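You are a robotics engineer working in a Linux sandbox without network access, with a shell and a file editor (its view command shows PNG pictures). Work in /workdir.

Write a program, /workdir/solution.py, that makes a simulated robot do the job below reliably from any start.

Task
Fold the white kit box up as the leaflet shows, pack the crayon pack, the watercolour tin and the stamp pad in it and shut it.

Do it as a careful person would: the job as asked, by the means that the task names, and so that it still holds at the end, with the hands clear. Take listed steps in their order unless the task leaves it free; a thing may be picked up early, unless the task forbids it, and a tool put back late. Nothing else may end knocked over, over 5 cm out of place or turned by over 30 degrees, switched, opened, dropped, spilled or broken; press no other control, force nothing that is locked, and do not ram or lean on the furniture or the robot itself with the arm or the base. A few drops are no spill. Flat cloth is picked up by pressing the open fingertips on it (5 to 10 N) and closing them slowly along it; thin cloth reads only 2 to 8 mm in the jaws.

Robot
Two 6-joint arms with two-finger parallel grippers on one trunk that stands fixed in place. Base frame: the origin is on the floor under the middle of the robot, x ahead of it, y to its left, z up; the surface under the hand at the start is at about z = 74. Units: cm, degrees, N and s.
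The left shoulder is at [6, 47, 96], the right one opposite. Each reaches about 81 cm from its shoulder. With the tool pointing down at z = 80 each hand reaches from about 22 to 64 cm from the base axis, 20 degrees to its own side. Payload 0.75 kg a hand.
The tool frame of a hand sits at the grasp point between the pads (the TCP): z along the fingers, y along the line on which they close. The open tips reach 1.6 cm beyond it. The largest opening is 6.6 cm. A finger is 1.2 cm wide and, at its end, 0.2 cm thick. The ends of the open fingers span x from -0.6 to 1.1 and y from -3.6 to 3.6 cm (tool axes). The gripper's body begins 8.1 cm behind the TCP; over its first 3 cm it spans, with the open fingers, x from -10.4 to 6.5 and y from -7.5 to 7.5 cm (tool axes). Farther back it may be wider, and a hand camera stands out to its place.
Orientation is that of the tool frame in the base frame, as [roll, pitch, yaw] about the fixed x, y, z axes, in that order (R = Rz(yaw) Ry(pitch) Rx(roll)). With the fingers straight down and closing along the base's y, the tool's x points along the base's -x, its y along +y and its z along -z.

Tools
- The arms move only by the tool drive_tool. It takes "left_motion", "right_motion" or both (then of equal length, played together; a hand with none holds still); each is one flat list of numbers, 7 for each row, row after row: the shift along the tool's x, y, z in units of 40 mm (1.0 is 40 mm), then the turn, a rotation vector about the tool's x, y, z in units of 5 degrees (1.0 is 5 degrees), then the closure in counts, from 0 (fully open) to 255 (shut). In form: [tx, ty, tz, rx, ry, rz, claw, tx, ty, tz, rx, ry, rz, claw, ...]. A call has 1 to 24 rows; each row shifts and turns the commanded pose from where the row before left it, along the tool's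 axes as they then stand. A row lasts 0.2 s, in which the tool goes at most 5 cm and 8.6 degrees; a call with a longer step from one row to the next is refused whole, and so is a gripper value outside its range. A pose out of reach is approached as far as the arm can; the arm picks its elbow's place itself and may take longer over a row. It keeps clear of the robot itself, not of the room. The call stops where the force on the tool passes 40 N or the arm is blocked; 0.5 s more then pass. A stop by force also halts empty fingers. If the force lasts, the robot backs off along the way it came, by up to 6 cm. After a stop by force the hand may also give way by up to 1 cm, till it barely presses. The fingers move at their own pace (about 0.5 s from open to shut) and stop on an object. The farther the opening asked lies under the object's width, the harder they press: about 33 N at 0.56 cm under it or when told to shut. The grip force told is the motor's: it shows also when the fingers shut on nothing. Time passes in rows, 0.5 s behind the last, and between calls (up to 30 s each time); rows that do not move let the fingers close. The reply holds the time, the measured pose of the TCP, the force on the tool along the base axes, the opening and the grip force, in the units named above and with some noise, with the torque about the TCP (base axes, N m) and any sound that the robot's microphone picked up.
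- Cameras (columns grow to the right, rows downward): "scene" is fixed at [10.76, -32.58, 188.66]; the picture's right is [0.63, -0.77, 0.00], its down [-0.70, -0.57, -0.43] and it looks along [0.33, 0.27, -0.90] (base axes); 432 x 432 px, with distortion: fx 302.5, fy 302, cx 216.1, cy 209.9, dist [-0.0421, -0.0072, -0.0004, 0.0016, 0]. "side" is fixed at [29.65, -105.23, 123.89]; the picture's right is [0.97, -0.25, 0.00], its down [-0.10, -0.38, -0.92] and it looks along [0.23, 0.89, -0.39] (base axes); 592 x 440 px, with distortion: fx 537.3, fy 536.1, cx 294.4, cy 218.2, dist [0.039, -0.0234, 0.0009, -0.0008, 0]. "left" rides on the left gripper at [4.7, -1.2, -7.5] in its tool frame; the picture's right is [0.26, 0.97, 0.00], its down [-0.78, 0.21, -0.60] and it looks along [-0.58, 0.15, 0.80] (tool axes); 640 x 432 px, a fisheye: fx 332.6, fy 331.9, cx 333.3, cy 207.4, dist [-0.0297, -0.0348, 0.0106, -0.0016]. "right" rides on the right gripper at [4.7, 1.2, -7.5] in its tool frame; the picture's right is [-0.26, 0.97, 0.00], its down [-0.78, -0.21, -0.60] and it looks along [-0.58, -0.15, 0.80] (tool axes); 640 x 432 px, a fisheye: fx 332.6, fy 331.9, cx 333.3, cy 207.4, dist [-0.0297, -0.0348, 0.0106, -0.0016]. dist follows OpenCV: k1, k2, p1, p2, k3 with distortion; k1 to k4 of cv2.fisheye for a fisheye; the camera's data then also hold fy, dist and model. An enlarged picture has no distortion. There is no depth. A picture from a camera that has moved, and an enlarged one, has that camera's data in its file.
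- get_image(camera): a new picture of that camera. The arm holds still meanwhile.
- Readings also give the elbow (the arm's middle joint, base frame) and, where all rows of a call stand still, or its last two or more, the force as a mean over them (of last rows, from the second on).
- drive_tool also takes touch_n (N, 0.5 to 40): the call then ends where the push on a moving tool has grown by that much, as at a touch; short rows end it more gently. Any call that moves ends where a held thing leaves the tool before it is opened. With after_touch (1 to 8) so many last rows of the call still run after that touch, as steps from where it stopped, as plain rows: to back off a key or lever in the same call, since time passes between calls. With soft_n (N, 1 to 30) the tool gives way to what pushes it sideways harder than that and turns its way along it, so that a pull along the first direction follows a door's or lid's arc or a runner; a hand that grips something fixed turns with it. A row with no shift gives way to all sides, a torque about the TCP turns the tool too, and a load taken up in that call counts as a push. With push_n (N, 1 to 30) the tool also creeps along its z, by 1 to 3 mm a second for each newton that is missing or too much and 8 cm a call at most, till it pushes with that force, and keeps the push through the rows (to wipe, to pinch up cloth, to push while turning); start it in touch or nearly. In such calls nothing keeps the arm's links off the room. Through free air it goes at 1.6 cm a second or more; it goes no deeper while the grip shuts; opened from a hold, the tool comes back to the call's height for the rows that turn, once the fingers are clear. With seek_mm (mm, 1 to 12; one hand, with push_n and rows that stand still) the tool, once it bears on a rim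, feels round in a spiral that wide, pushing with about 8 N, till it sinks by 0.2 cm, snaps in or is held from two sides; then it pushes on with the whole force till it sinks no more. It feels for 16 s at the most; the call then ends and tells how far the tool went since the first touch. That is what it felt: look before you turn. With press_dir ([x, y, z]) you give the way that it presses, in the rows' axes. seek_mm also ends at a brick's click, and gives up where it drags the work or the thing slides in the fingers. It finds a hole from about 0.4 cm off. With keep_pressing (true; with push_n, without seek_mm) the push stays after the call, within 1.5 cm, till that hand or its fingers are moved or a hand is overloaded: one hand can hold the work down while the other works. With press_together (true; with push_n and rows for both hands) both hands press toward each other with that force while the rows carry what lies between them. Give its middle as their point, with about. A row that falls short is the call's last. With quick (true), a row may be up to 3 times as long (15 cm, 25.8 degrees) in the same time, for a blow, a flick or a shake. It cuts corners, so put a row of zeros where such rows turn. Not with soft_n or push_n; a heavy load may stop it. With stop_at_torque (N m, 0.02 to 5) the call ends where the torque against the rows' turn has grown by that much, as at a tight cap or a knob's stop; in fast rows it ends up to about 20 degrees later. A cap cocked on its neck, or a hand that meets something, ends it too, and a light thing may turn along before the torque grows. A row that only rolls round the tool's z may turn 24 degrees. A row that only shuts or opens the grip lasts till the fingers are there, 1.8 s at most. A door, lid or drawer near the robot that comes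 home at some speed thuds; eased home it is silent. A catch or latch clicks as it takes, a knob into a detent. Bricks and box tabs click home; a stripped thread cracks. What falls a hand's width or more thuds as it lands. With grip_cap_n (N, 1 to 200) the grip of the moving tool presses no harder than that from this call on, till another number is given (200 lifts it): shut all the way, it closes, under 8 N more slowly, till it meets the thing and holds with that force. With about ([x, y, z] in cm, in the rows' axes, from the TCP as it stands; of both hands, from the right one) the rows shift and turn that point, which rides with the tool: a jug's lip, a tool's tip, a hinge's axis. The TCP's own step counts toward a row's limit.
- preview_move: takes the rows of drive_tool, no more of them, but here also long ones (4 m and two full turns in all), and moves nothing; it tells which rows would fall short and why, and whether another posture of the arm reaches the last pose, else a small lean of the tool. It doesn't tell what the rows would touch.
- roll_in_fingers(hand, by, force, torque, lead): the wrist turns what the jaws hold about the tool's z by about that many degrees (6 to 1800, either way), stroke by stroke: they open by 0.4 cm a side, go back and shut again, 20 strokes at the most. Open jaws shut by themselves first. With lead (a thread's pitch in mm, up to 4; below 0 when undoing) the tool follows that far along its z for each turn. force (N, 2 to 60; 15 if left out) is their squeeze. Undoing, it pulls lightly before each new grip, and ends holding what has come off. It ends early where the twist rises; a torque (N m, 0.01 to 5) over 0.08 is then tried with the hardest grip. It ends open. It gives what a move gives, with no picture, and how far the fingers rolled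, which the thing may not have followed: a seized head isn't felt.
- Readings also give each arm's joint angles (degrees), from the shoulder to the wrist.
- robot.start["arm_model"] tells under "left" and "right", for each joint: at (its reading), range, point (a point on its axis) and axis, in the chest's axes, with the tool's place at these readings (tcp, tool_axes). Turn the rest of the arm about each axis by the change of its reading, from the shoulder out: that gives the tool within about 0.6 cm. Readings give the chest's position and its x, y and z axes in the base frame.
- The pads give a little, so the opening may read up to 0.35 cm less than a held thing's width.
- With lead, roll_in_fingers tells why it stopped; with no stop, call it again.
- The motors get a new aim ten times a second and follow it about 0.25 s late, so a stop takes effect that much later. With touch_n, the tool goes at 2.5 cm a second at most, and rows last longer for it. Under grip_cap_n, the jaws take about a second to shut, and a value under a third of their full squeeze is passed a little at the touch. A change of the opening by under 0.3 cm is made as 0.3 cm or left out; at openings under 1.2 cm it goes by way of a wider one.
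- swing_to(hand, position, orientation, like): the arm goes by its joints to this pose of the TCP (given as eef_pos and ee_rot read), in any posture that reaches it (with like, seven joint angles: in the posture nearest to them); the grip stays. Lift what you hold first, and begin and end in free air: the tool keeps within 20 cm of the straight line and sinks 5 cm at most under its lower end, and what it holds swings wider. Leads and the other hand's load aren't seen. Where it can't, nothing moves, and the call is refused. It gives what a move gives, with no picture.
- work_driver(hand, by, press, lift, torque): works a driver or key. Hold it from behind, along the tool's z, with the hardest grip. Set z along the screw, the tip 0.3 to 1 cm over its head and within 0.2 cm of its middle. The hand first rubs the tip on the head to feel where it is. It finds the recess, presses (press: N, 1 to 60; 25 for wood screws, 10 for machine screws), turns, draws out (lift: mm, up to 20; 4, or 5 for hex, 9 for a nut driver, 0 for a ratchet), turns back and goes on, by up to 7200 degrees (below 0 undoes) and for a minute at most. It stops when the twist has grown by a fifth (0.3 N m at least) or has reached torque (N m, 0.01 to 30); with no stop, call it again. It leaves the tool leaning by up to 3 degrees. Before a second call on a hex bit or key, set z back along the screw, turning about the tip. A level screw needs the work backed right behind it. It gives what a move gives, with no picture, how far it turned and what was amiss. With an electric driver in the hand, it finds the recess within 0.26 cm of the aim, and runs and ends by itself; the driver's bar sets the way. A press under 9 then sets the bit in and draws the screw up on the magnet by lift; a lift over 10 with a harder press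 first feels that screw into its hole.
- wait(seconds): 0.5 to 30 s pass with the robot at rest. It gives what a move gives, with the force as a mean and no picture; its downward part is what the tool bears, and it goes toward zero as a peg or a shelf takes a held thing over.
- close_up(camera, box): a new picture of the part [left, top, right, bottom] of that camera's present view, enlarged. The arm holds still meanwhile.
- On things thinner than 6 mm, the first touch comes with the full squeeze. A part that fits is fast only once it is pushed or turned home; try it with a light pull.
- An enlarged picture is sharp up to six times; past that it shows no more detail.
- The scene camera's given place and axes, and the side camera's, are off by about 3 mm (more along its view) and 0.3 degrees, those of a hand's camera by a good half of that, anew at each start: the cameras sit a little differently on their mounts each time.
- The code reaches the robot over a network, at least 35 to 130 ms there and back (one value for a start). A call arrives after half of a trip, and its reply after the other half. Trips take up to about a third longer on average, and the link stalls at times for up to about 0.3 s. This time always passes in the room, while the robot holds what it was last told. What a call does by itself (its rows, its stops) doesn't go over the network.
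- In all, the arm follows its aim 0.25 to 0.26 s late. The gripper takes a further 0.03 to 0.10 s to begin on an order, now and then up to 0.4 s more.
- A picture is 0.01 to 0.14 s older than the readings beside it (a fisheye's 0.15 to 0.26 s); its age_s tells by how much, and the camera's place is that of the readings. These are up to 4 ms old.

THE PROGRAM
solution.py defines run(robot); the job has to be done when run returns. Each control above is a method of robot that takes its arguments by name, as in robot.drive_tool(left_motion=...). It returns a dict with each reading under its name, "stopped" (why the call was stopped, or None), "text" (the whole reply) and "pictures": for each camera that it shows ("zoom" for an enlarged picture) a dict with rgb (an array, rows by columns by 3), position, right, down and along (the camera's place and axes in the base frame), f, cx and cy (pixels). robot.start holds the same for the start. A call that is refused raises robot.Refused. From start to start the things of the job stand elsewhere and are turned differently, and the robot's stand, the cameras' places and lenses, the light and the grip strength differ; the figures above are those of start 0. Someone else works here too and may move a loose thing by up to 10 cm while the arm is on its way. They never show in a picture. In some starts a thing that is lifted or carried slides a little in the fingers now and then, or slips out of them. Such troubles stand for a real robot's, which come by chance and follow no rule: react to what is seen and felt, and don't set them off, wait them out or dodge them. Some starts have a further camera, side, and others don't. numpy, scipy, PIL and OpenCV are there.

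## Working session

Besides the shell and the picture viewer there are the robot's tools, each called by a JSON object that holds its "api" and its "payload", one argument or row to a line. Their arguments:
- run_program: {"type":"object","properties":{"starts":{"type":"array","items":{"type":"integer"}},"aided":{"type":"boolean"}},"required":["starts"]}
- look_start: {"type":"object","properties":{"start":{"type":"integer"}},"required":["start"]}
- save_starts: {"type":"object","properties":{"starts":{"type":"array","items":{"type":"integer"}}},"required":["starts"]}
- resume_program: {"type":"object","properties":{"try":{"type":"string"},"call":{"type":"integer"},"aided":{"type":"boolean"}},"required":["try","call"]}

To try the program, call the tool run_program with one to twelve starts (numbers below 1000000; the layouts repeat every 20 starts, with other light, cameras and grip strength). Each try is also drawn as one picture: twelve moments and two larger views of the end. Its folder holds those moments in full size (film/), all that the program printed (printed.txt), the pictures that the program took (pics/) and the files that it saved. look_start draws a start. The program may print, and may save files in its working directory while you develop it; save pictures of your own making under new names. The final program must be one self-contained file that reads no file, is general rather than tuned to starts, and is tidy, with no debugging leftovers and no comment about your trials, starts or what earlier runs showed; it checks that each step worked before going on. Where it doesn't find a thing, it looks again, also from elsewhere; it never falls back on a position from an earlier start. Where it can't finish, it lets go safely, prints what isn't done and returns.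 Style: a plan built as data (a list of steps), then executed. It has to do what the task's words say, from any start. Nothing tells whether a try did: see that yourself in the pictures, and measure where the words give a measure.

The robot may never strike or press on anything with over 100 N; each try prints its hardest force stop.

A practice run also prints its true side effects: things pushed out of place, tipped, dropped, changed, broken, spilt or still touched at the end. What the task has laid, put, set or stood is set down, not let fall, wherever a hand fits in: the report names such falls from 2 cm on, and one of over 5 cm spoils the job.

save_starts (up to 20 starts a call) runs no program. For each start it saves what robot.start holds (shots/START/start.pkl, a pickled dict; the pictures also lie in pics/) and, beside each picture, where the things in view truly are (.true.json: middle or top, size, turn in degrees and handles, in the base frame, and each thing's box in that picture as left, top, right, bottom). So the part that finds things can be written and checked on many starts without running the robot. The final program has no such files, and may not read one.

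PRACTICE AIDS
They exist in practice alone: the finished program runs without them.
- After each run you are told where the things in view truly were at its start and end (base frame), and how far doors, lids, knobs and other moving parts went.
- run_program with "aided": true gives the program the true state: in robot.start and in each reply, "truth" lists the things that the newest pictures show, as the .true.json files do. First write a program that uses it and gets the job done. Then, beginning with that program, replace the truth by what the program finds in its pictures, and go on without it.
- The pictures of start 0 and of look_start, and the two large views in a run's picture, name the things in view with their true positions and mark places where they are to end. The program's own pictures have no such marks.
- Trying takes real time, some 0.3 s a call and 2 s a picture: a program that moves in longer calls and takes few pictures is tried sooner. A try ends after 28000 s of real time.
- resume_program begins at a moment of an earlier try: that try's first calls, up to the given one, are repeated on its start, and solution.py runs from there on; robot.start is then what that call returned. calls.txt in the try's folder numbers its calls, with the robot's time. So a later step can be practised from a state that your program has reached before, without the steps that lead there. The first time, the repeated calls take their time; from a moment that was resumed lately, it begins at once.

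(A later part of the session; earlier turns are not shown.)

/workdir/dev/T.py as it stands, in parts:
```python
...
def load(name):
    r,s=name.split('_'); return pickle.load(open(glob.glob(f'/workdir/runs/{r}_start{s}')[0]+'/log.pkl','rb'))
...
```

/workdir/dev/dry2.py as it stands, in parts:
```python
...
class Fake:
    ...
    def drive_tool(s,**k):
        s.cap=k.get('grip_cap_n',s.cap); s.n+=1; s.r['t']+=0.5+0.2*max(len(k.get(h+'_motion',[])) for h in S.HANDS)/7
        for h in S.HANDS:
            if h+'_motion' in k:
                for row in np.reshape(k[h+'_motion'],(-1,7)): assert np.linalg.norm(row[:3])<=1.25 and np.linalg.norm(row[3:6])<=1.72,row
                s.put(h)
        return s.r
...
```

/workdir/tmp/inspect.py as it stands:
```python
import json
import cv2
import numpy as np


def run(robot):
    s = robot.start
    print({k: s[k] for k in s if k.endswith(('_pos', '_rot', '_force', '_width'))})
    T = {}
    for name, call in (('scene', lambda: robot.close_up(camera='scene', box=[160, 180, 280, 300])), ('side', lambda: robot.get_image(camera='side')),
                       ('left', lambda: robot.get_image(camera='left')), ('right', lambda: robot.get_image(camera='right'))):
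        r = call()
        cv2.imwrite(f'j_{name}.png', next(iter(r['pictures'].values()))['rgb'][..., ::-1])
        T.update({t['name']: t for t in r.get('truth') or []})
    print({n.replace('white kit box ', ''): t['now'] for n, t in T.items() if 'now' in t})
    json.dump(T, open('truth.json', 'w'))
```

```bash
cd /workdir && python3 dev/mont.py 2 700 runs/106_start64/j_scene.png runs/106_start64/j_side.png runs/106_start64/j_left.png runs/106_start64/j_right.png; cat dev/mont.py | head -20; python3 -c "
import json;T=json.load(open('runs/106_start64/truth.json'))
for n,t in T.items():
    if 'kit box' not in n or 'flap' in n: print(n,{k:v for k,v in t.items() if k!='box'})"
```

```text
import sys,glob,numpy as np,cv2,os
from PIL import Image
def mont(files,out,cols=3,w=560):
    ims=[]
    for f in files:
        im=Image.open(f).convert('RGB'); im=np.array(im.resize((w,int(im.height*w/im.width)),Image.LANCZOS))
        cv2.putText(im,os.path.basename(f)[:-4],(4,14),0,0.5,(255,255,0),1); ims.append(im)
    rows=[]
    for i in range(0,len(ims),cols):
        r=ims[i:i+cols]; h=max(x.shape[0] for x in r)
        r=[np.pad(x,((0,h-x.shape[0]),(0,0),(0,0))) for x in r]+[np.zeros((h,w,3),'u1')]*(cols-len(r))
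        rows.append(np.hstack(r))
    Image.fromarray(np.vstack(rows)).save(out)
if __name__=='__main__':
    mont(sys.argv[3:],'/workdir/tmp/a.png',int(sys.argv[1]),int(sys.argv[2]))
crayon pack {'name': 'crayon pack', 'centre': [36.2, 3.0, 75.1], 'size': [9.6, 5.2, 1.6], 'yaw': -90.0, 'tilt': 0, 'foot_top_z': [74.3, 75.9]}
watercolour tin {'name': 'watercolour tin', 'centre': [43.3, 3.2, 75.1], 'size': [11.2, 5.0, 1.7], 'yaw': -90.0, 'tilt': 0, 'foot_top_z': [74.3, 76.0]}
stamp pad {'name': 'stamp pad', 'centre': [39.5, 3.1, 76.9], 'size': [7.8, 5.2, 1.8], 'yaw': -87.0, 'tilt': 1, 'foot_top_z': [75.9, 77.8]}
white kit box lid flap {'name': 'white kit box lid flap', 'centre': [39.5, 9.0, 80.6], 'handles': [[39.5, 8.8, 79.1]], 'moves': 'turns', 'axis': [-1.0, 0.0, 0.0], 'pivot': [39.5, 9.3, 82.8], 'now': 109.8, 'shut_open': [90.0, 0.0]}
```

View /workdir/tmp/a.png

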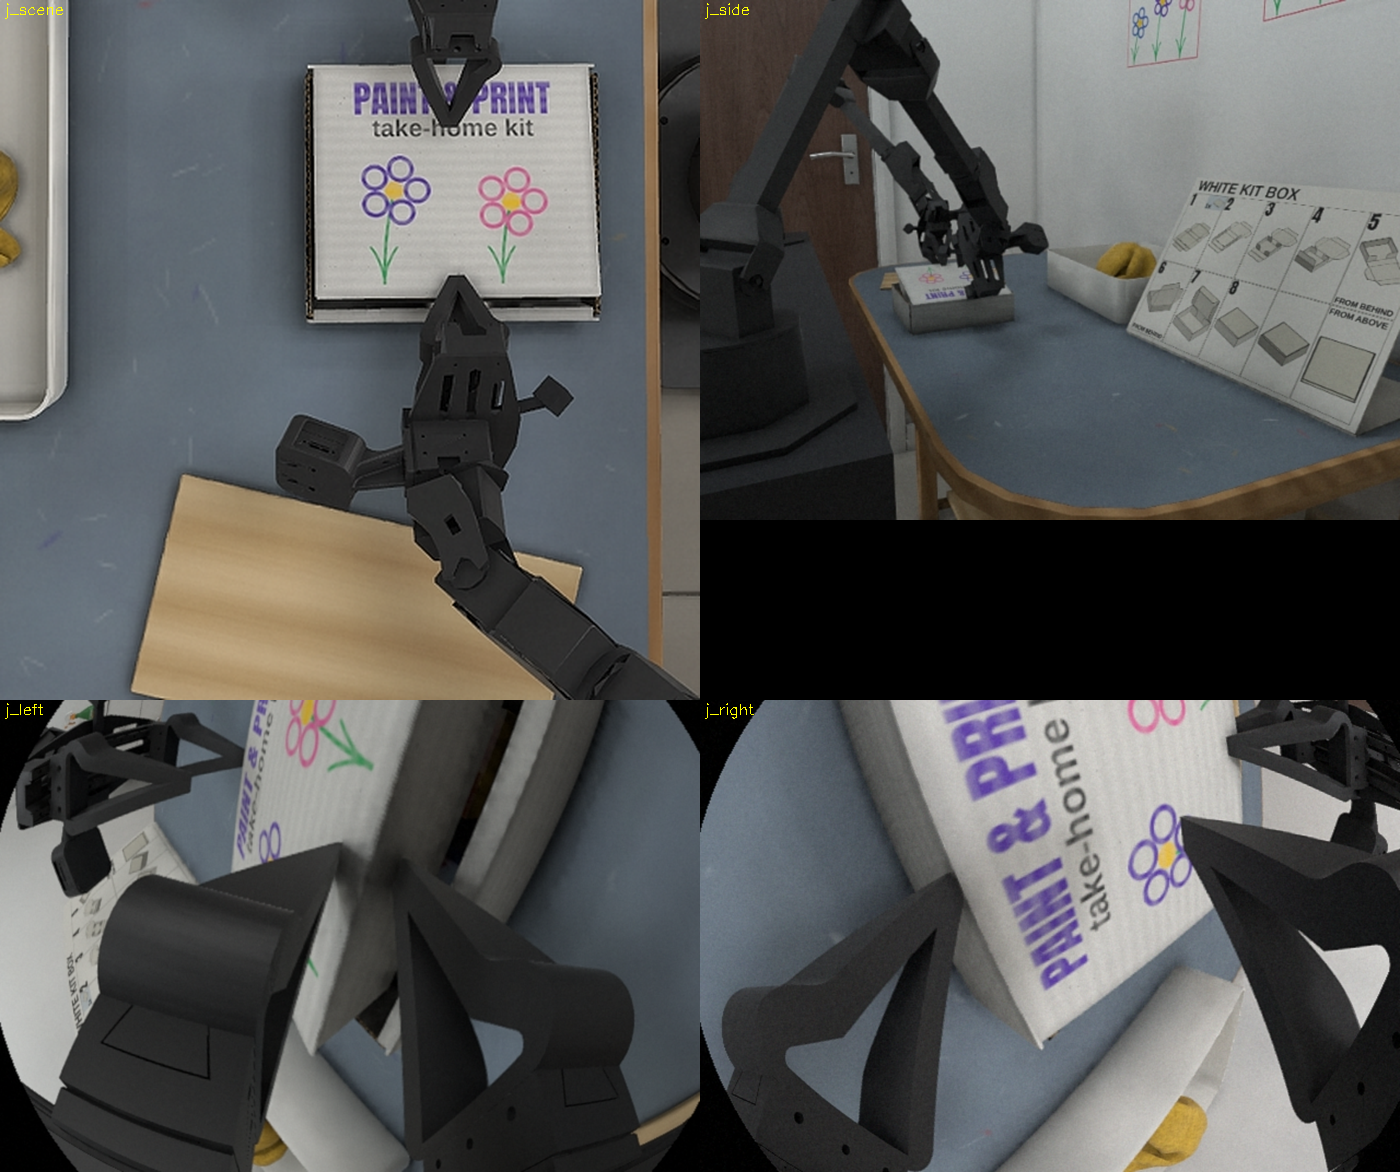

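```bash
cd /workdir && sed -i "s/^    T = {}/    print(s.get('stopped'), s.get('text'))\n    T = {}/" tmp/inspect.py && cp tmp/inspect.py solution.py; cat src/d_arms.py
```

```text
# ---------------------------------------------------------------- the arms

STIFFNESS = np.array([0.75, 4.0, 4.2, 2.0, 3.0, 2.0])  # N m for each degree that a joint trails
LOAD_STEP = 4.0  # by how much a pressing force grows in one row
PARKED = {LEFT: tool_at([31, 28, 96], aim(-62, 58), OPEN), RIGHT: tool_at([28, -36, 99], aim(55, 60), OPEN)}
ASIDE = {LEFT: tool_at([40, 47, 101], aim(-70, 48), OPEN), RIGHT: tool_at([38, -48, 103], aim(65, 48), OPEN)}


def other_hand(hand):
    return LEFT if hand == RIGHT else RIGHT


def play_limits(q):
    """How far each joint's aim must lead, moving backward and forward, to overcome its friction."""
    shoulder = np.interp(q[1], [-10, 20, 60], [1.65, 2.35, 2.7])
    return np.array([-0.18, -shoulder, -0.85, -0.2, -0.3, -0.2]), np.array([0.22, 0.0, 0.0, 0.2, 0.2, 0.2])


def joint_steps(hand, start, end):
    """Joint angles that lead evenly from start to end, in steps that fit into one row each."""
    turns, distance = np.abs(end - start), np.linalg.norm(forward(hand, start)[0] - forward(hand, end)[0])
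    return np.linspace(start, end, 2 + int(max(turns.sum() / 11, turns.max() / 5.5, distance / 2.6)))[1:]


def track_ease(track):
    """How well a track of joint angles keeps off the limits and the singular postures; 1 is ample."""
    if track is None:
        return -9.0
    return min(np.minimum(track - JOINT_MIN, JOINT_MAX - track).min() / 10, (np.abs(track[:, 4]).min() - 4) / 18,
               (track[:, 2].min() - ELBOW_BEND - 8) / 15)


def best_posture(hand, way):
    """The ease of a way and the joint angles at its start from which it is easiest."""
    options = [(min(track_ease(follow(hand, way, q)), 1.0) - 0.3 * (q[4] < 0), q) for q in postures(hand, way[0])]
    return max(options, key=lambda option: option[0], default=(-9.0, None))


def way_ease(hand, way, boxes=(), zones=KEEP_OUT):
    """How comfortable a way is, given the box's state at each of its poses; 1 is ample, 0 too tight."""
    ease = best_posture(hand, way)[0]
    if ease > -1:
        ease = min(ease, *(room_gap(hand_points(hand, pose), zones) / 1.5 for pose in way),
                   *(hand_points(hand, pose, BODY_ONLY)[:, 2].min() - TABLE for pose in way),
                   *(hand_gap(hand, pose, box.points(), BODY_ONLY) for pose, box in zip(way, boxes)))
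    return ease


class Arm:
    """What is asked of one arm, and what has been sent to get it there."""

    def __init__(self, hand):
        self.hand = hand
        self.q = np.zeros(6)       # the joint readings that are wanted
        self.opening = OPEN
        self.error = np.zeros(6)   # true joint angles less their readings, as its camera tells
        self.force = 0.0           # the force that the tool is to press down with
        self.load = 0.0            # the part of it that has been taken up
        self.strain = np.zeros(6)  # the wanted angles plus the deflection that gives this load
        self.play = np.zeros(6)
        self.sent = None

    @property
    def pose(self):
        return Pose(*forward(self.hand, self.q + self.error)[:2], self.opening)

    def row(self, q, opening):
        """The row of drive_tool that brings the readings to q in spite of friction and load."""
        q, self.load = np.clip(q, JOINT_MIN + 1, JOINT_MAX - 1), min(self.force, self.load + LOAD_STEP)
        strain = q - jacobian(self.hand, q)[2] * self.load / STIFFNESS if self.load else q
        self.play = np.clip(self.play + 5 * (strain - self.strain), *play_limits(q))
        self.q, self.opening, self.strain = q, opening, strain
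        place, axes = forward(self.hand, strain + self.play)[:2]
        shift, turn = self.sent.R.T @ (place - self.sent.p), to_rotvec(self.sent.R.T @ axes)
        share = min(1.0, 4.9 / (np.linalg.norm(shift) + 1e-9), np.radians(8.5) / (np.linalg.norm(turn) + 1e-9))
        self.sent = self.sent.toward(Pose(place, axes, opening), share)
        return [*(shift * share / 4), *(np.degrees(turn) * share / 5), 255 * (1 - np.clip(opening / OPEN, 0, 1))]


class Arms:
    """Moves the hands through true poses and keeps the robot's latest readings."""

    def __init__(self, robot):
        self.robot, self.readings = robot, robot.start
        self.arm = {hand: Arm(hand) for hand in HANDS}
        self.clicks = 0
        for hand in HANDS:
            self.arm[hand].opening = self.width(hand)
            self.accept_readings(hand)

    def ask(self, tool, **arguments):
        try:
            return getattr(self.robot, tool)(**arguments)
        except self.robot.Refused as refusal:
            raise Setback(f"{tool} was refused: {refusal}") from refusal

    def call(self, tool, **arguments):
        """Use a tool that moves or waits, and keep the readings that it gives."""
        self.readings = self.ask(tool, **arguments)
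        self.clicks += str(self.readings.get("heard")).count("click")
        return self.readings

    def pose(self, hand):
        return self.arm[hand].pose

    def width(self, hand):
        return self.readings[f"{hand}_width"]

    def read_pose(self, hand):
        axes = Rotation.from_euler("xyz", self.readings[f"{hand}_ee_rot"], degrees=True).as_matrix()
        return Pose(np.array(self.readings[f"{hand}_eef_pos"]), axes, self.width(hand))

    def read_joints(self, hand):
        q = np.delete(self.readings[f"{hand}_joint angles"], 2)
        exact = follow(hand, [self.read_pose(hand)], q) if abs(q[4]) > 8 else None
        return q if exact is None else exact[0]

    def reached(self, hand):
        """The true pose that the readings stand for."""
        return Pose(*forward(hand, self.read_joints(hand) + self.arm[hand].error)[:2], self.width(hand))

    def accept_readings(self, hand):
        """Go on from where the arm is, as the robot does after a stop."""
        arm = self.arm[hand]
        arm.q = arm.strain = self.read_joints(hand)
        arm.sent, arm.play, arm.force, arm.load = self.read_pose(hand), np.zeros(6), 0.0, 0.0

    def accept_posture(self, hand):
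        """Near its singular posture the wrist may have turned over; then plan on from the posture it is in."""
        arm, read = self.arm[hand], self.read_joints(hand)
        if np.abs(read - arm.q)[3:].max() > 60:
            choices = [read + wrap(q - read) for q in postures(hand, Pose(*forward(hand, arm.q)[:2], 0))]
            arm.q = arm.strain = min(choices, key=lambda q: np.abs(q - read).sum(), default=read)

    def play(self, tracks, **options):
        """Send tracks of (joint readings, opening) to one arm or, in step, to both."""
        while any(tracks.values()):
            rows = {f"{hand}_motion": [float(x) for q, opening in track[:24] for x in self.arm[hand].row(q, opening)]
                    for hand, track in tracks.items()}
            reply = self.call("drive_tool", **rows, **options)
            stopped, done = reply["stopped"] or "", 24
            if "held thing left" in stopped:
                # A springy panel gives this report too, so the steps judge by the jaws' width.
                row = re.search(r"row (\d+)", stopped)
                count = len(next(iter(tracks.values())))
                done = min(int(row.group(1)) - 1 if row else 23, count - 1)
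                for hand, arm in self.arm.items():
                    arm.sent = self.read_pose(hand)
                    tracks.setdefault(hand, [(arm.q, arm.opening)] * count)
            elif stopped:
                for hand in HANDS:
                    self.accept_readings(hand)
                raise Setback(stopped.split("(the readings")[0])
            elif "out of reach" in reply["text"]:
                # The call ends with the row that fell short; after a near miss the others still follow.
                short = re.search(r"row (\d+):.*short by ([\d.]+) cm and ([\d.]+) deg", reply["text"])
                if not short or float(short[2]) > 1.2 or float(short[3]) > 9:
                    for hand in tracks:
                        self.accept_readings(hand)
                    raise Setback("a pose is out of reach")
                done = int(short[1])
                for hand in tracks:
                    arm = self.arm[hand]
                    aimed = self.read_joints(hand) + arm.strain - arm.q + arm.play
                    arm.sent = Pose(*forward(hand, aimed)[:2], arm.opening)
            tracks = {hand: track[done:] for hand, track in tracks.items()}
        for hand in tracks:
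            self.accept_posture(hand)

    def move(self, ways, pace=2.8, **options):
        """Take one hand, or both in step, through lists of poses, `pace` cm in each row."""
        tracks = {hand: [] for hand in ways}
        last = {hand: self.pose(hand) for hand in ways}
        joints = {hand: self.arm[hand].q + self.arm[hand].error for hand in ways}
        for goals in zip(*ways.values()):
            goals = dict(zip(ways, goals))
            length = max(max(np.linalg.norm(goal.p - last[hand].p) / pace,
                             angle_between(last[hand].R, goal.R) / min(6.0, 3 * pace)) for hand, goal in goals.items())
            count = max(1, int(np.ceil(length - 1e-3)))
            for count in (count, 2 * count, 4 * count):
                legs = {hand: [last[hand].toward(goal, (i + 1) / count) for i in range(count)]
                        for hand, goal in goals.items()}
                angles = {hand: follow(hand, leg, joints[hand]) for hand, leg in legs.items()}
                for hand, q in angles.items():
                    if q is None or (q < JOINT_MIN - 8).any() or (q > JOINT_MAX + 8).any():
                        raise Setback(f"a way is beyond the {hand} arm's joints")
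                if max(np.abs(np.diff([joints[hand], *q], axis=0)).max() for hand, q in angles.items()) < 18:
                    break
            for hand, leg in legs.items():
                tracks[hand] += [(q - self.arm[hand].error, pose.opening) for q, pose in zip(angles[hand], leg)]
                last[hand], joints[hand] = leg[-1], angles[hand][-1]
        self.play(tracks, **options)

    def go(self, hand, *way, **options):
        self.move({hand: way}, **options)

    def settle(self, goals):
        """Bring free hands to their poses, and make good what the readings show to be missing."""
        self.move({hand: [goal] for hand, goal in goals.items()}, pace=2.0)
        missing = {hand: goal.tip - self.reached(hand).tip for hand, goal in goals.items()}
        if max(np.linalg.norm(miss) for miss in missing.values()) > 0.25:
            self.move({hand: [goals[hand].shifted(np.clip(miss, -1, 1))] for hand, miss in missing.items()})

    def jaws(self, hands, opening, **options):
        self.play({hand: [(self.arm[hand].q, opening)] * 2 for hand in hands}, **options)

    def wait(self, seconds):
        self.call("wait", seconds=seconds)

    def bear(self, forces):
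        """Press down with these forces from the height at which the tools now stand."""
        ways, rows = {}, 1 + int(max(0, *(force - self.arm[hand].load for hand, force in forces.items())) / LOAD_STEP)
        for hand, force in forces.items():
            self.arm[hand].force = force
            ways[hand] = [self.pose(hand).shifted(Z * (self.reached(hand).tip - self.pose(hand).tip)[2])] * rows
        self.move(ways)

    def sink(self, forces):
        """Press down with these forces, following the work as far as it gives way."""
        for _ in range(4):
            before = {hand: self.reached(hand).tip[2] for hand in forces}
            self.bear(forces)
            if max(height - self.reached(hand).tip[2] for hand, height in before.items()) < 0.15:
                break

    def press(self, goals, force):
        """Land with the fingertips at the goals and keep pressing down there."""
        self.move({hand: [goal.shifted(Z * 1.5)] for hand, goal in goals.items()})
        self.move({hand: [goal] for hand, goal in goals.items()}, pace=0.8)
        self.sink(dict.fromkeys(goals, force))

    def lift(self, hands, height):
        """Stop pressing and rise straight up."""
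        for hand in hands:
            self.arm[hand].force = 0.0
        self.move({hand: [self.reached(hand).opened(self.arm[hand].opening).shifted(Z * up) for up in (0.2, height)]
                   for hand in hands}, pace=2.0)

    def swing(self, hand, q):
        """Go to the joint readings q by swing_to, which also fixes the commanded pose outright."""
        arm = self.arm[hand]
        place, axes = forward(hand, q)[:2]
        reply = self.call("swing_to", hand=hand, position=place.tolist(), like=np.insert(q, 2, 0).tolist(),
                          orientation=Rotation.from_matrix(axes).as_euler("xyz", degrees=True).tolist())
        self.accept_readings(hand)
        if reply["stopped"]:
            raise Setback(reply["stopped"])
        arm.sent, arm.play = Pose(place, axes, arm.opening), np.clip(q - arm.q, *play_limits(q))

    def free_gap(self, hand, pose, cloud):
        """Room round a travelling hand: to the table, the keep-out zones, the box and the other arm."""
        points = hand_points(hand, pose)
        return min(room_gap(points), points[:, 2].min() - TABLE, hand_gap(hand, pose, cloud),
                   arms_gap({hand: pose, other_hand(hand): self.pose(other_hand(hand))}) - 1.5)

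    def travel(self, hand, goal, box, q=None):
        """Go through free air to a pose, by the joints, over the box if need be."""
        arm, cloud = self.arm[hand], box.points()
        if arm.force:
            self.lift([hand], 7)
        start = arm.q + arm.error
        q = best_posture(hand, [goal])[1] if q is None else q
        if q is None:
            raise Setback("a pose is out of reach")
        if start[4] * q[4] < 0:
            high = PARKED[hand].shifted(Z * 8)
            before, after = postures(hand, high)[::1 if start[4] > 0 else -1]
            before, after = (np.clip(joints, JOINT_MIN + 40, JOINT_MAX - 40) for joints in (before, after))
            self.travel(hand, Pose(*forward(hand, before)[:2], goal.opening), box, before)
            self.swing(hand, after)
            start = arm.q + arm.error
        here = arm.pose
        needed = min(2.5, *(self.free_gap(hand, pose.opened(goal.opening), cloud) - 0.3 for pose in (here, goal)))
        best = (-99, None)
        for rise, back in ((0, 0), (5, 0), (5, 4), (10, 0), (10, 4), (16, 0), (16, 4), (24, 0)):
            top = max(here.p[2], goal.p[2]) + rise
            vias = [follow(hand, [pose.backed(back).shifted(Z * min(top - pose.p[2], rise + 8))], joints)
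                    for pose, joints in ((here, start), (goal, q))] if rise else []
            stops = [start, *(via[0] for via in vias if track_ease(via) > 0), q]
            track = np.vstack([joint_steps(hand, a, b) for a, b in zip(stops, stops[1:])])
            gap = min(self.free_gap(hand, Pose(*forward(hand, joints)[:2], goal.opening), cloud)
                      for joints in track[::2])
            best = max(best, (gap, track), key=lambda option: option[0])
            if gap >= needed:
                break
        if best[0] < min(needed, 0.0) - 0.5:
            raise Setback(f"no free way for the {hand} hand")
        self.play({hand: [(joints - arm.error, goal.opening) for joints in best[1]]})

    def park(self, hand, box):
        here, parked = self.pose(hand), PARKED[hand]
        if np.linalg.norm(here.p - parked.p) > 3 or angle_between(here.R, parked.R) > 20:
            self.travel(hand, parked, box)
            self.swing(hand, self.arm[hand].q)
```

{"api": "resume_program", "payload": {
  "try": "105_start64",
  "call": 723,
  "aided": true
}}

```text
start 64: the program ran to its end; ended at 969 s after 4 calls; force stops 0; side effects: kit box lid is still touched; kit box flap is still touched; picture: runs/107_start64/film.png
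truly, at the start (base frame, cm): white kit box middle [39.1, -1.5, 74.1], turned -159.0 degrees; crayon pack middle [36.7, 34.2, 75.4], turned -100.0 degrees; white kit box inside top [39.1, -1.6, 74.3], turned -159.0 degrees; watercolour tin middle [45.7, 32.1, 75.4], turned -105.0 degrees; stamp pad middle [54.6, 29.9, 75.5], turned -99.0 degrees; white kit box right side middle [27.8, -5.8, 74.1], turned to 0.0 degrees (shut 90.0, open 0.0); white kit box right front ear middle [24.0, 4.3, 74.1], turned to -0.0 degrees (shut 90.0, open 0.0); white kit box front wall middle [35.2, 8.6, 74.1], turned to -0.0 degrees (shut 90.0, open 0.0); goods board middle [45.7, 32.1, 74.3], turned -103.0 degrees; white kit box wall top middle [34.2, 11.4, 74.1], turned to -0.0 degrees (shut 90.0, open 0.0); white kit box inner wall middle [33.1, 14.2, 74.1], turned to -0.0 degrees (shut 90.0, open 0.0); white kit box right back ear middle [31.6, -15.8, 74.1], turned to 0.0 degrees (shut 90.0, open 0.0); white kit box back wall middle [42.9, -11.6, 74.1], turned to -0.0 degrees (shut 90.0, open 0.0); white kit box left side middle [50.3, 2.8, 74.1], turned to 0.0 degrees (shut 90.0, open 0.0); white kit box left front ear middle [46.5, 12.9, 74.1], turned to -0.0 degrees (shut 90.0, open 0.0); white kit box left back ear middle [54.2, -7.2, 74.1], turned to 0.0 degrees (shut 90.0, open 0.0)
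truly, at the end (base frame, cm): white kit box middle [39.7, 2.2, 74.1], turned -180.0 degrees; white kit box lid flap middle [39.7, 8.9, 81.5], turned to 92.7 degrees (shut 90.0, open 0.0); white kit box wall top middle [39.7, 10.0, 79.5], turned to 79.7 degrees (shut 90.0, open 0.0); white kit box lid middle [39.7, 1.1, 81.5], turned to 77.9 degrees (shut 90.0, open 0.0); white kit box back wall middle [39.8, -6.1, 76.8], turned to 86.3 degrees (shut 90.0, open 0.0); white kit box inner wall middle [39.7, 9.7, 77.0], turned to 99.4 degrees (shut 90.0, open 0.0); white kit box front wall middle [39.7, 10.4, 76.8], turned to 89.5 degrees (shut 90.0, open 0.0); white kit box right front ear middle [33.2, 10.0, 76.9], turned to 89.6 degrees (shut 90.0, open 0.0); white kit box right back ear middle [33.2, -5.7, 76.9], turned to 89.3 degrees (shut 90.0, open 0.0); white kit box left lid wing middle [48.3, 2.0, 79.7], turned to 100.7 degrees (shut 90.0, open 0.0); white kit box right lid wing middle [31.2, 1.9, 79.7], turned to 101.8 degrees (shut 90.0, open 0.0); white kit box left side middle [49.1, 2.2, 76.8], turned to 89.7 degrees (shut 90.0, open 0.0); white kit box right side middle [30.3, 2.2, 76.8], turned to 88.7 degrees (shut 90.0, open 0.0); goods board middle [45.6, 32.1, 74.3], turned -103.0 degrees; washing tub middle [78.2, 0.5, 78.2], turned -90.0 degrees; painting shirt middle [78.5, 1.4, 77.6], its own corners (two of the hem, then the upper outer ends) [[70.6, 0.9, 74.5], [77.8, 1.8, 74.5], [83.4, -8.4, 74.5], [73.0, 9.1, 74.5]], the middle of its top edge [86.9, -0.9, 74.9], 21% lying open
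truly, parts that move: white kit box right side turns from 90 (shut) to 0 (open) degrees: 0 at the start, 0 to 88.7 on the way, 88.7 at the end; white kit box right front ear turns from 90 (shut) to 0 (open) degrees: -0 at the start, -0 to 89.6 on the way, 89.6 at the end; white kit box front wall turns from 90 (shut) to 0 (open) degrees: -0 at the start, -0 to 89.6 on the way, 89.5 at the end; white kit box wall top turns from 90 (shut) to 0 (open) degrees: -0 at the start, -0 to 79.7 on the way, 79.7 at the end; white kit box inner wall turns from 90 (shut) to 0 (open) degrees: -0 at the start, -0 to 99.4 on the way, 99.4 at the end; white kit box right back ear turns from 90 (shut) to 0 (open) degrees: 0 at the start, 0 to 93.7 on the way, 89.3 at the end; white kit box back wall turns from 90 (shut) to 0 (open) degrees: -0 at the start, -0 to 87.4 on the way, 86.3 at the end; white kit box left side turns from 90 (shut) to 0 (open) degrees: 0 at the start, 0 to 89.7 on the way, 89.7 at the end
{'left_eef_pos': [40.15, 9.39, 84.04], 'left_ee_rot': [-130.7, 3.0, 177.9], 'left_force': [-1.4, 1.6, -3.7], 'left_width': 1.84, 'left_finger_force': 0.6, 'right_eef_pos': [41.64, -5.04, 84.16], 'right_ee_rot': [128.9, -0.5, 176.1], 'right_force': [-0.9, -1.2, -4.6], 'right_width': 6.56, 'right_finger_force': 0.0}
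None t: 968.9
left_eef_pos: [40.15, 9.39, 84.04]
left_ee_rot: [-130.7, 3.0, 177.9]
left_force: [-1.4, 1.6, -3.7]
left_moment: [0.2, -0.17, 0.17]
left_width: 1.84
left_finger_force: 0.6
left_joint angles: [33.4, 30.2, 0.0, 106.7, 77.8, 40.2, -32.3]
left_elbow: [22.91, 35.9, 118.92]
right_eef_pos: [41.64, -5.04, 84.16]
right_ee_rot: [128.9, -0.5, 176.1]
right_force: [-0.9, -1.2, -4.6]
right_moment: [-0.11, -0.1, -0.08]
right_width: 6.56
right_finger_force: 0.0
right_joint angles: [37.3, 34.5, 0.0, 99.1, 79.8, 36.8, -22.8]
right_elbow: [23.39, -33.72, 117.41]
left joints allow a turn about the tool's z of: [140.0, -200.0]
right joints allow a turn about the tool's z of: [200.0, -150.0]
chest position: [-0.01, 0.01, 95.99]
chest axes: [[1.0, 0.0, 0.0], [0.0, 1.0, 0.0], [0.0, 0.0, 1.0]]
{'lid flap': 92.7, 'wall top': 79.7, 'lid': 77.9, 'back wall': 86.3, 'inner wall': 99.4, 'front wall': 89.5, 'right front ear': 89.6, 'right back ear': 89.3, 'left lid wing': 100.7, 'right lid wing': 101.8, 'left side': 89.7, 'right side': 88.7}
```

```bash
cd /workdir && cat > solution.py <<'EOF'
def run(robot):
    s = robot.start
    print(s.get('stopped'), '|', s.get('text'))
    print([k for k in s])
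EOF
grep -l "held thing" runs/*/printed.txt | tail -5; grep -h "held thing" runs/*/printed.txt | cut -c1-300 | tail -8
```

```text
(no output)
```

{"api": "resume_program", "payload": {
  "try": "105_start64",
  "call": 722
}}

```text
start 64: the program ran to its end; ended at 968 s after 0 calls; force stops 0; side effects: kit box back is still touched; kit box lid is still touched; kit box flap is still touched; picture: runs/108_start64/film.png
truly, at the start (base frame, cm): white kit box middle [39.1, -1.5, 74.1], turned -159.0 degrees; crayon pack middle [36.7, 34.2, 75.4], turned -100.0 degrees; white kit box inside top [39.1, -1.6, 74.3], turned -159.0 degrees; watercolour tin middle [45.7, 32.1, 75.4], turned -105.0 degrees; stamp pad middle [54.6, 29.9, 75.5], turned -99.0 degrees; white kit box right side middle [27.8, -5.8, 74.1], turned to 0.0 degrees (shut 90.0, open 0.0); white kit box right front ear middle [24.0, 4.3, 74.1], turned to -0.0 degrees (shut 90.0, open 0.0); white kit box front wall middle [35.2, 8.6, 74.1], turned to -0.0 degrees (shut 90.0, open 0.0); goods board middle [45.7, 32.1, 74.3], turned -103.0 degrees; white kit box wall top middle [34.2, 11.4, 74.1], turned to -0.0 degrees (shut 90.0, open 0.0); white kit box inner wall middle [33.1, 14.2, 74.1], turned to -0.0 degrees (shut 90.0, open 0.0); white kit box right back ear middle [31.6, -15.8, 74.1], turned to 0.0 degrees (shut 90.0, open 0.0); white kit box back wall middle [42.9, -11.6, 74.1], turned to -0.0 degrees (shut 90.0, open 0.0); white kit box left side middle [50.3, 2.8, 74.1], turned to 0.0 degrees (shut 90.0, open 0.0); white kit box left front ear middle [46.5, 12.9, 74.1], turned to -0.0 degrees (shut 90.0, open 0.0); white kit box left back ear middle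 [54.2, -7.2, 74.1], turned to 0.0 degrees (shut 90.0, open 0.0)
truly, at the end (base frame, cm): white kit box middle [39.5, 2.7, 74.1], turned -180.0 degrees; crayon pack middle [36.2, 3.0, 75.1], turned -90.0 degrees; watercolour tin middle [43.3, 3.2, 75.1], turned -90.0 degrees; stamp pad middle [39.5, 3.1, 76.9], turned -87.0 degrees; white kit box lid flap middle [39.5, 9.0, 80.6], turned to 109.9 degrees (shut 90.0, open 0.0); white kit box wall top middle [39.5, 10.6, 79.5], turned to 79.7 degrees (shut 90.0, open 0.0); white kit box inner wall middle [39.5, 10.2, 77.0], turned to 99.4 degrees (shut 90.0, open 0.0); white kit box back wall middle [39.6, -5.5, 76.8], turned to 87.4 degrees (shut 90.0, open 0.0); white kit box front wall middle [39.5, 10.9, 76.8], turned to 89.6 degrees (shut 90.0, open 0.0); white kit box lid middle [39.5, 1.8, 81.1], turned to 79.9 degrees (shut 90.0, open 0.0); white kit box right front ear middle [33.0, 10.6, 76.9], turned to 89.6 degrees (shut 90.0, open 0.0); white kit box right back ear middle [33.0, -4.9, 76.9], turned to 93.7 degrees (shut 90.0, open 0.0); white kit box right lid wing middle [31.0, 2.6, 79.3], turned to 101.8 degrees (shut 90.0, open 0.0); white kit box left side middle [49.0, 2.8, 76.8], turned to 89.7 degrees (shut 90.0, open 0.0); white kit box right side middle [30.1, 2.7, 76.8], turned to 88.7 degrees (shut 90.0, open 0.0); goods board middle [45.6, 32.1, 74.3], turned -103.0 degrees
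truly, parts that move: white kit box right side turns from 90 (shut) to 0 (open) degrees: 0 at the start, 0 to 88.7 on the way, 88.7 at the end; white kit box right front ear turns from 90 (shut) to 0 (open) degrees: -0 at the start, -0 to 89.6 on the way, 89.6 at the end; white kit box front wall turns from 90 (shut) to 0 (open) degrees: -0 at the start, -0 to 89.6 on the way, 89.6 at the end; white kit box wall top turns from 90 (shut) to 0 (open) degrees: -0 at the start, -0 to 79.7 on the way, 79.7 at the end; white kit box inner wall turns from 90 (shut) to 0 (open) degrees: -0 at the start, -0 to 99.4 on the way, 99.4 at the end; white kit box right back ear turns from 90 (shut) to 0 (open) degrees: 0 at the start, 0 to 93.7 on the way, 93.7 at the end; white kit box back wall turns from 90 (shut) to 0 (open) degrees: -0 at the start, -0 to 87.4 on the way, 87.4 at the end; white kit box left side turns from 90 (shut) to 0 (open) degrees: 0 at the start, 0 to 89.7 on the way, 89.7 at the end
stopped in row 8 (left hand): the held thing left the tool; the commanded pose is now the measured one | t: 967.5
left_eef_pos: [39.91, 9.68, 83.2]
left_ee_rot: [-131.2, 2.8, 177.8]
left_force: [-0.4, -0.1, 1.2]
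left_moment: [0.21, -0.12, 0.16]
left_width: 1.79
left_finger_force: 3.8
left_joint angles: [33.4, 30.9, 0.0, 107.2, 78.3, 39.9, -33.4]
left_elbow: [23.11, 35.7, 118.72]
right_eef_pos: [41.56, -5.26, 83.49]
right_ee_rot: [129.6, -0.9, 175.9]
right_force: [-0.5, -1.9, -0.5]
right_moment: [-0.05, 0.01, 0.0]
right_width: 6.58
right_finger_force: 0.6
right_joint angles: [37.3, 35.0, 0.0, 99.3, 79.6, 36.5, -22.7]
right_elbow: [23.59, -33.62, 117.21]
left joints allow a turn about the tool's z of: [140.0, -210.0]
chest position: [-0.01, 0.01, 95.99]
chest axes: [[1.0, 0.0, 0.0], [0.0, 1.0, 0.0], [0.0, 0.0, 1.0]]
stopped in row 8 (left hand): the held thing left the tool; the commanded pose is now the measured one
['stopped', 'text', 't', 'left_eef_pos', 'left_ee_rot', 'left_force', 'left_moment', 'left_width', 'left_finger_force', 'left_joint angles', 'left_elbow', 'right_eef_pos', 'right_ee_rot', 'right_force', 'right_moment', 'right_width', 'right_finger_force', 'right_joint angles', 'right_elbow', "left joints allow a turn about the tool's z of", 'chest position', 'chest axes', 'stopped in row 8 (left hand)', 'pictures', 'arm_model']
```

```bash
cd /workdir; cat > solution.py <<'EOF'
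import numpy as np
from scipy.spatial.transform import Rotation


def run(robot):
    r = robot.start
    def show(tag):
        print(tag, *(f"{h[0]} {r[h + '_eef_pos']} q {r[h + '_joint angles'][1]} {r[h + '_joint angles'][3]} F {r[h + '_force'][2]}" for h in ('left', 'right')), r['stopped'])
    show('start')
    R = {h: Rotation.from_euler('xyz', r[h + '_ee_rot'], degrees=True).as_matrix() for h in ('left', 'right')}
    for i in range(9):
        up = 0.4 if i else 0.0
        r = robot.drive_tool(**{h + '_motion': [*map(float, R[h].T @ [0, 0, up / 4]), 0, 0, 0, 0 if h == 'right' else 170] for h in R})
        show(f'{0.4 * i:.1f}')
EOF
```

```text
(no output)
```

{"api": "resume_program", "payload": {
  "try": "105_start64",
  "call": 722
}}

```text
start 64: the program ran to its end; ended at 975 s after 9 calls; force stops 0; side effects: none; picture: runs/109_start64/film.png
truly, at the start (base frame, cm): white kit box middle [39.1, -1.5, 74.1], turned -159.0 degrees; crayon pack middle [36.7, 34.2, 75.4], turned -100.0 degrees; white kit box inside top [39.1, -1.6, 74.3], turned -159.0 degrees; watercolour tin middle [45.7, 32.1, 75.4], turned -105.0 degrees; stamp pad middle [54.6, 29.9, 75.5], turned -99.0 degrees; white kit box right side middle [27.8, -5.8, 74.1], turned to 0.0 degrees (shut 90.0, open 0.0); white kit box right front ear middle [24.0, 4.3, 74.1], turned to -0.0 degrees (shut 90.0, open 0.0); white kit box front wall middle [35.2, 8.6, 74.1], turned to -0.0 degrees (shut 90.0, open 0.0); goods board middle [45.7, 32.1, 74.3], turned -103.0 degrees; white kit box wall top middle [34.2, 11.4, 74.1], turned to -0.0 degrees (shut 90.0, open 0.0); white kit box inner wall middle [33.1, 14.2, 74.1], turned to -0.0 degrees (shut 90.0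, open 0.0); white kit box right back ear middle [31.6, -15.8, 74.1], turned to 0.0 degrees (shut 90.0, open 0.0); white kit box back wall middle [42.9, -11.6, 74.1], turned to -0.0 degrees (shut 90.0, open 0.0); white kit box left side middle [50.3, 2.8, 74.1], turned to 0.0 degrees (shut 90.0, open 0.0); white kit box left front ear middle [46.5, 12.9, 74.1], turned to -0.0 degrees (shut 90.0, open 0.0); white kit box left back ear middle [54.2, -7.2, 74.1], turned to 0.0 degrees (shut 90.0, open 0.0)
truly, at the end (base frame, cm): white kit box middle [39.5, 2.6, 74.1], turned -180.0 degrees; crayon pack middle [36.1, 2.9, 75.1], turned -90.0 degrees; watercolour tin middle [43.3, 3.1, 75.1], turned -89.0 degrees; stamp pad middle [39.5, 3.0, 76.9], turned -87.0 degrees; white kit box lid flap middle [39.5, 9.5, 80.7], turned to 93.1 degrees (shut 90.0, open 0.0); white kit box wall top middle [39.5, 10.5, 79.5], turned to 79.7 degrees (shut 90.0, open 0.0); white kit box lid middle [39.5, 1.7, 81.1], turned to 80.5 degrees (shut 90.0, open 0.0); white kit box back wall middle [39.6, -5.7, 76.8], turned to 86.7 degrees (shut 90.0, open 0.0); white kit box inner wall middle [39.5, 10.1, 77.0], turned to 99.4 degrees (shut 90.0, open 0.0); white kit box front wall middle [39.5, 10.8, 76.8], turned to 89.5 degrees (shut 90.0, open 0.0); white kit box right front ear middle [33.0, 10.4, 76.9], turned to 89.6 degrees (shut 90.0, open 0.0); white kit box right back ear middle [33.1, -5.2, 76.9], turned to 90.2 degrees (shut 90.0, open 0.0); white kit box right lid wing middle [31.0, 2.4, 79.3], turned to 101.8 degrees (shut 90.0, open 0.0); white kit box left side middle [49.0, 2.7, 76.8], turned to 89.7 degrees (shut 90.0, open 0.0); white kit box right side middle [30.1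, 2.6, 76.8], turned to 88.7 degrees (shut 90.0, open 0.0); goods board middle [45.6, 32.1, 74.3], turned -103.0 degrees
truly, parts that move: white kit box right side turns from 90 (shut) to 0 (open) degrees: 0 at the start, 0 to 88.7 on the way, 88.7 at the end; white kit box right front ear turns from 90 (shut) to 0 (open) degrees: -0 at the start, -0 to 89.6 on the way, 89.6 at the end; white kit box front wall turns from 90 (shut) to 0 (open) degrees: -0 at the start, -0 to 89.6 on the way, 89.5 at the end; white kit box wall top turns from 90 (shut) to 0 (open) degrees: -0 at the start, -0 to 79.7 on the way, 79.7 at the end; white kit box inner wall turns from 90 (shut) to 0 (open) degrees: -0 at the start, -0 to 99.4 on the way, 99.4 at the end; white kit box right back ear turns from 90 (shut) to 0 (open) degrees: 0 at the start, 0 to 93.7 on the way, 90.2 at the end; white kit box back wall turns from 90 (shut) to 0 (open) degrees: -0 at the start, -0 to 87.4 on the way, 86.7 at the end; white kit box left side turns from 90 (shut) to 0 (open) degrees: 0 at the start, 0 to 89.7 on the way, 89.7 at the end
start l [39.91, 9.68, 83.2] q 30.9 107.2 F 1.2 r [41.56, -5.26, 83.49] q 35.0 99.3 F -0.5 stopped in row 8 (left hand): the held thing left the tool; the commanded pose is now the measured one
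0.0 l [39.98, 9.77, 83.23] q 30.9 107.2 F 2.2 r [41.58, -5.28, 83.48] q 35.0 99.3 F 0.2 None
0.4 l [39.92, 9.83, 83.17] q 30.9 107.2 F -1.2 r [41.51, -5.36, 83.36] q 35.0 99.3 F -1.8 None
0.8 l [39.85, 9.87, 83.15] q 30.9 107.2 F -2.7 r [41.45, -5.41, 83.33] q 35.0 99.3 F -3.5 None
1.2 l [39.74, 9.95, 83.18] q 30.7 107.2 F -4.3 r [41.36, -5.42, 83.38] q 34.8 99.3 F -5.4 None
1.6 l [39.68, 9.95, 83.45] q 30.3 107.2 F -5.4 r [41.31, -5.48, 83.6] q 34.5 99.3 F -4.5 None
2.0 l [39.7, 9.95, 83.83] q 29.8 107.2 F -5.2 r [41.29, -5.46, 83.97] q 34.0 99.2 F -4.8 None
2.4 l [39.68, 9.95, 84.18] q 29.3 107.2 F -4.9 r [41.35, -5.45, 84.45] q 33.4 99.2 F -4.5 None
2.8 l [39.7, 9.94, 84.55] q 28.8 107.1 F -4.7 r [41.3, -5.46, 84.97] q 32.8 99.2 F -4.4 None
3.2 l [39.71, 9.93, 85.1] q 28.0 107.1 F -5.1 r [41.3, -5.5, 85.3] q 32.3 99.2 F -5.0 None
```

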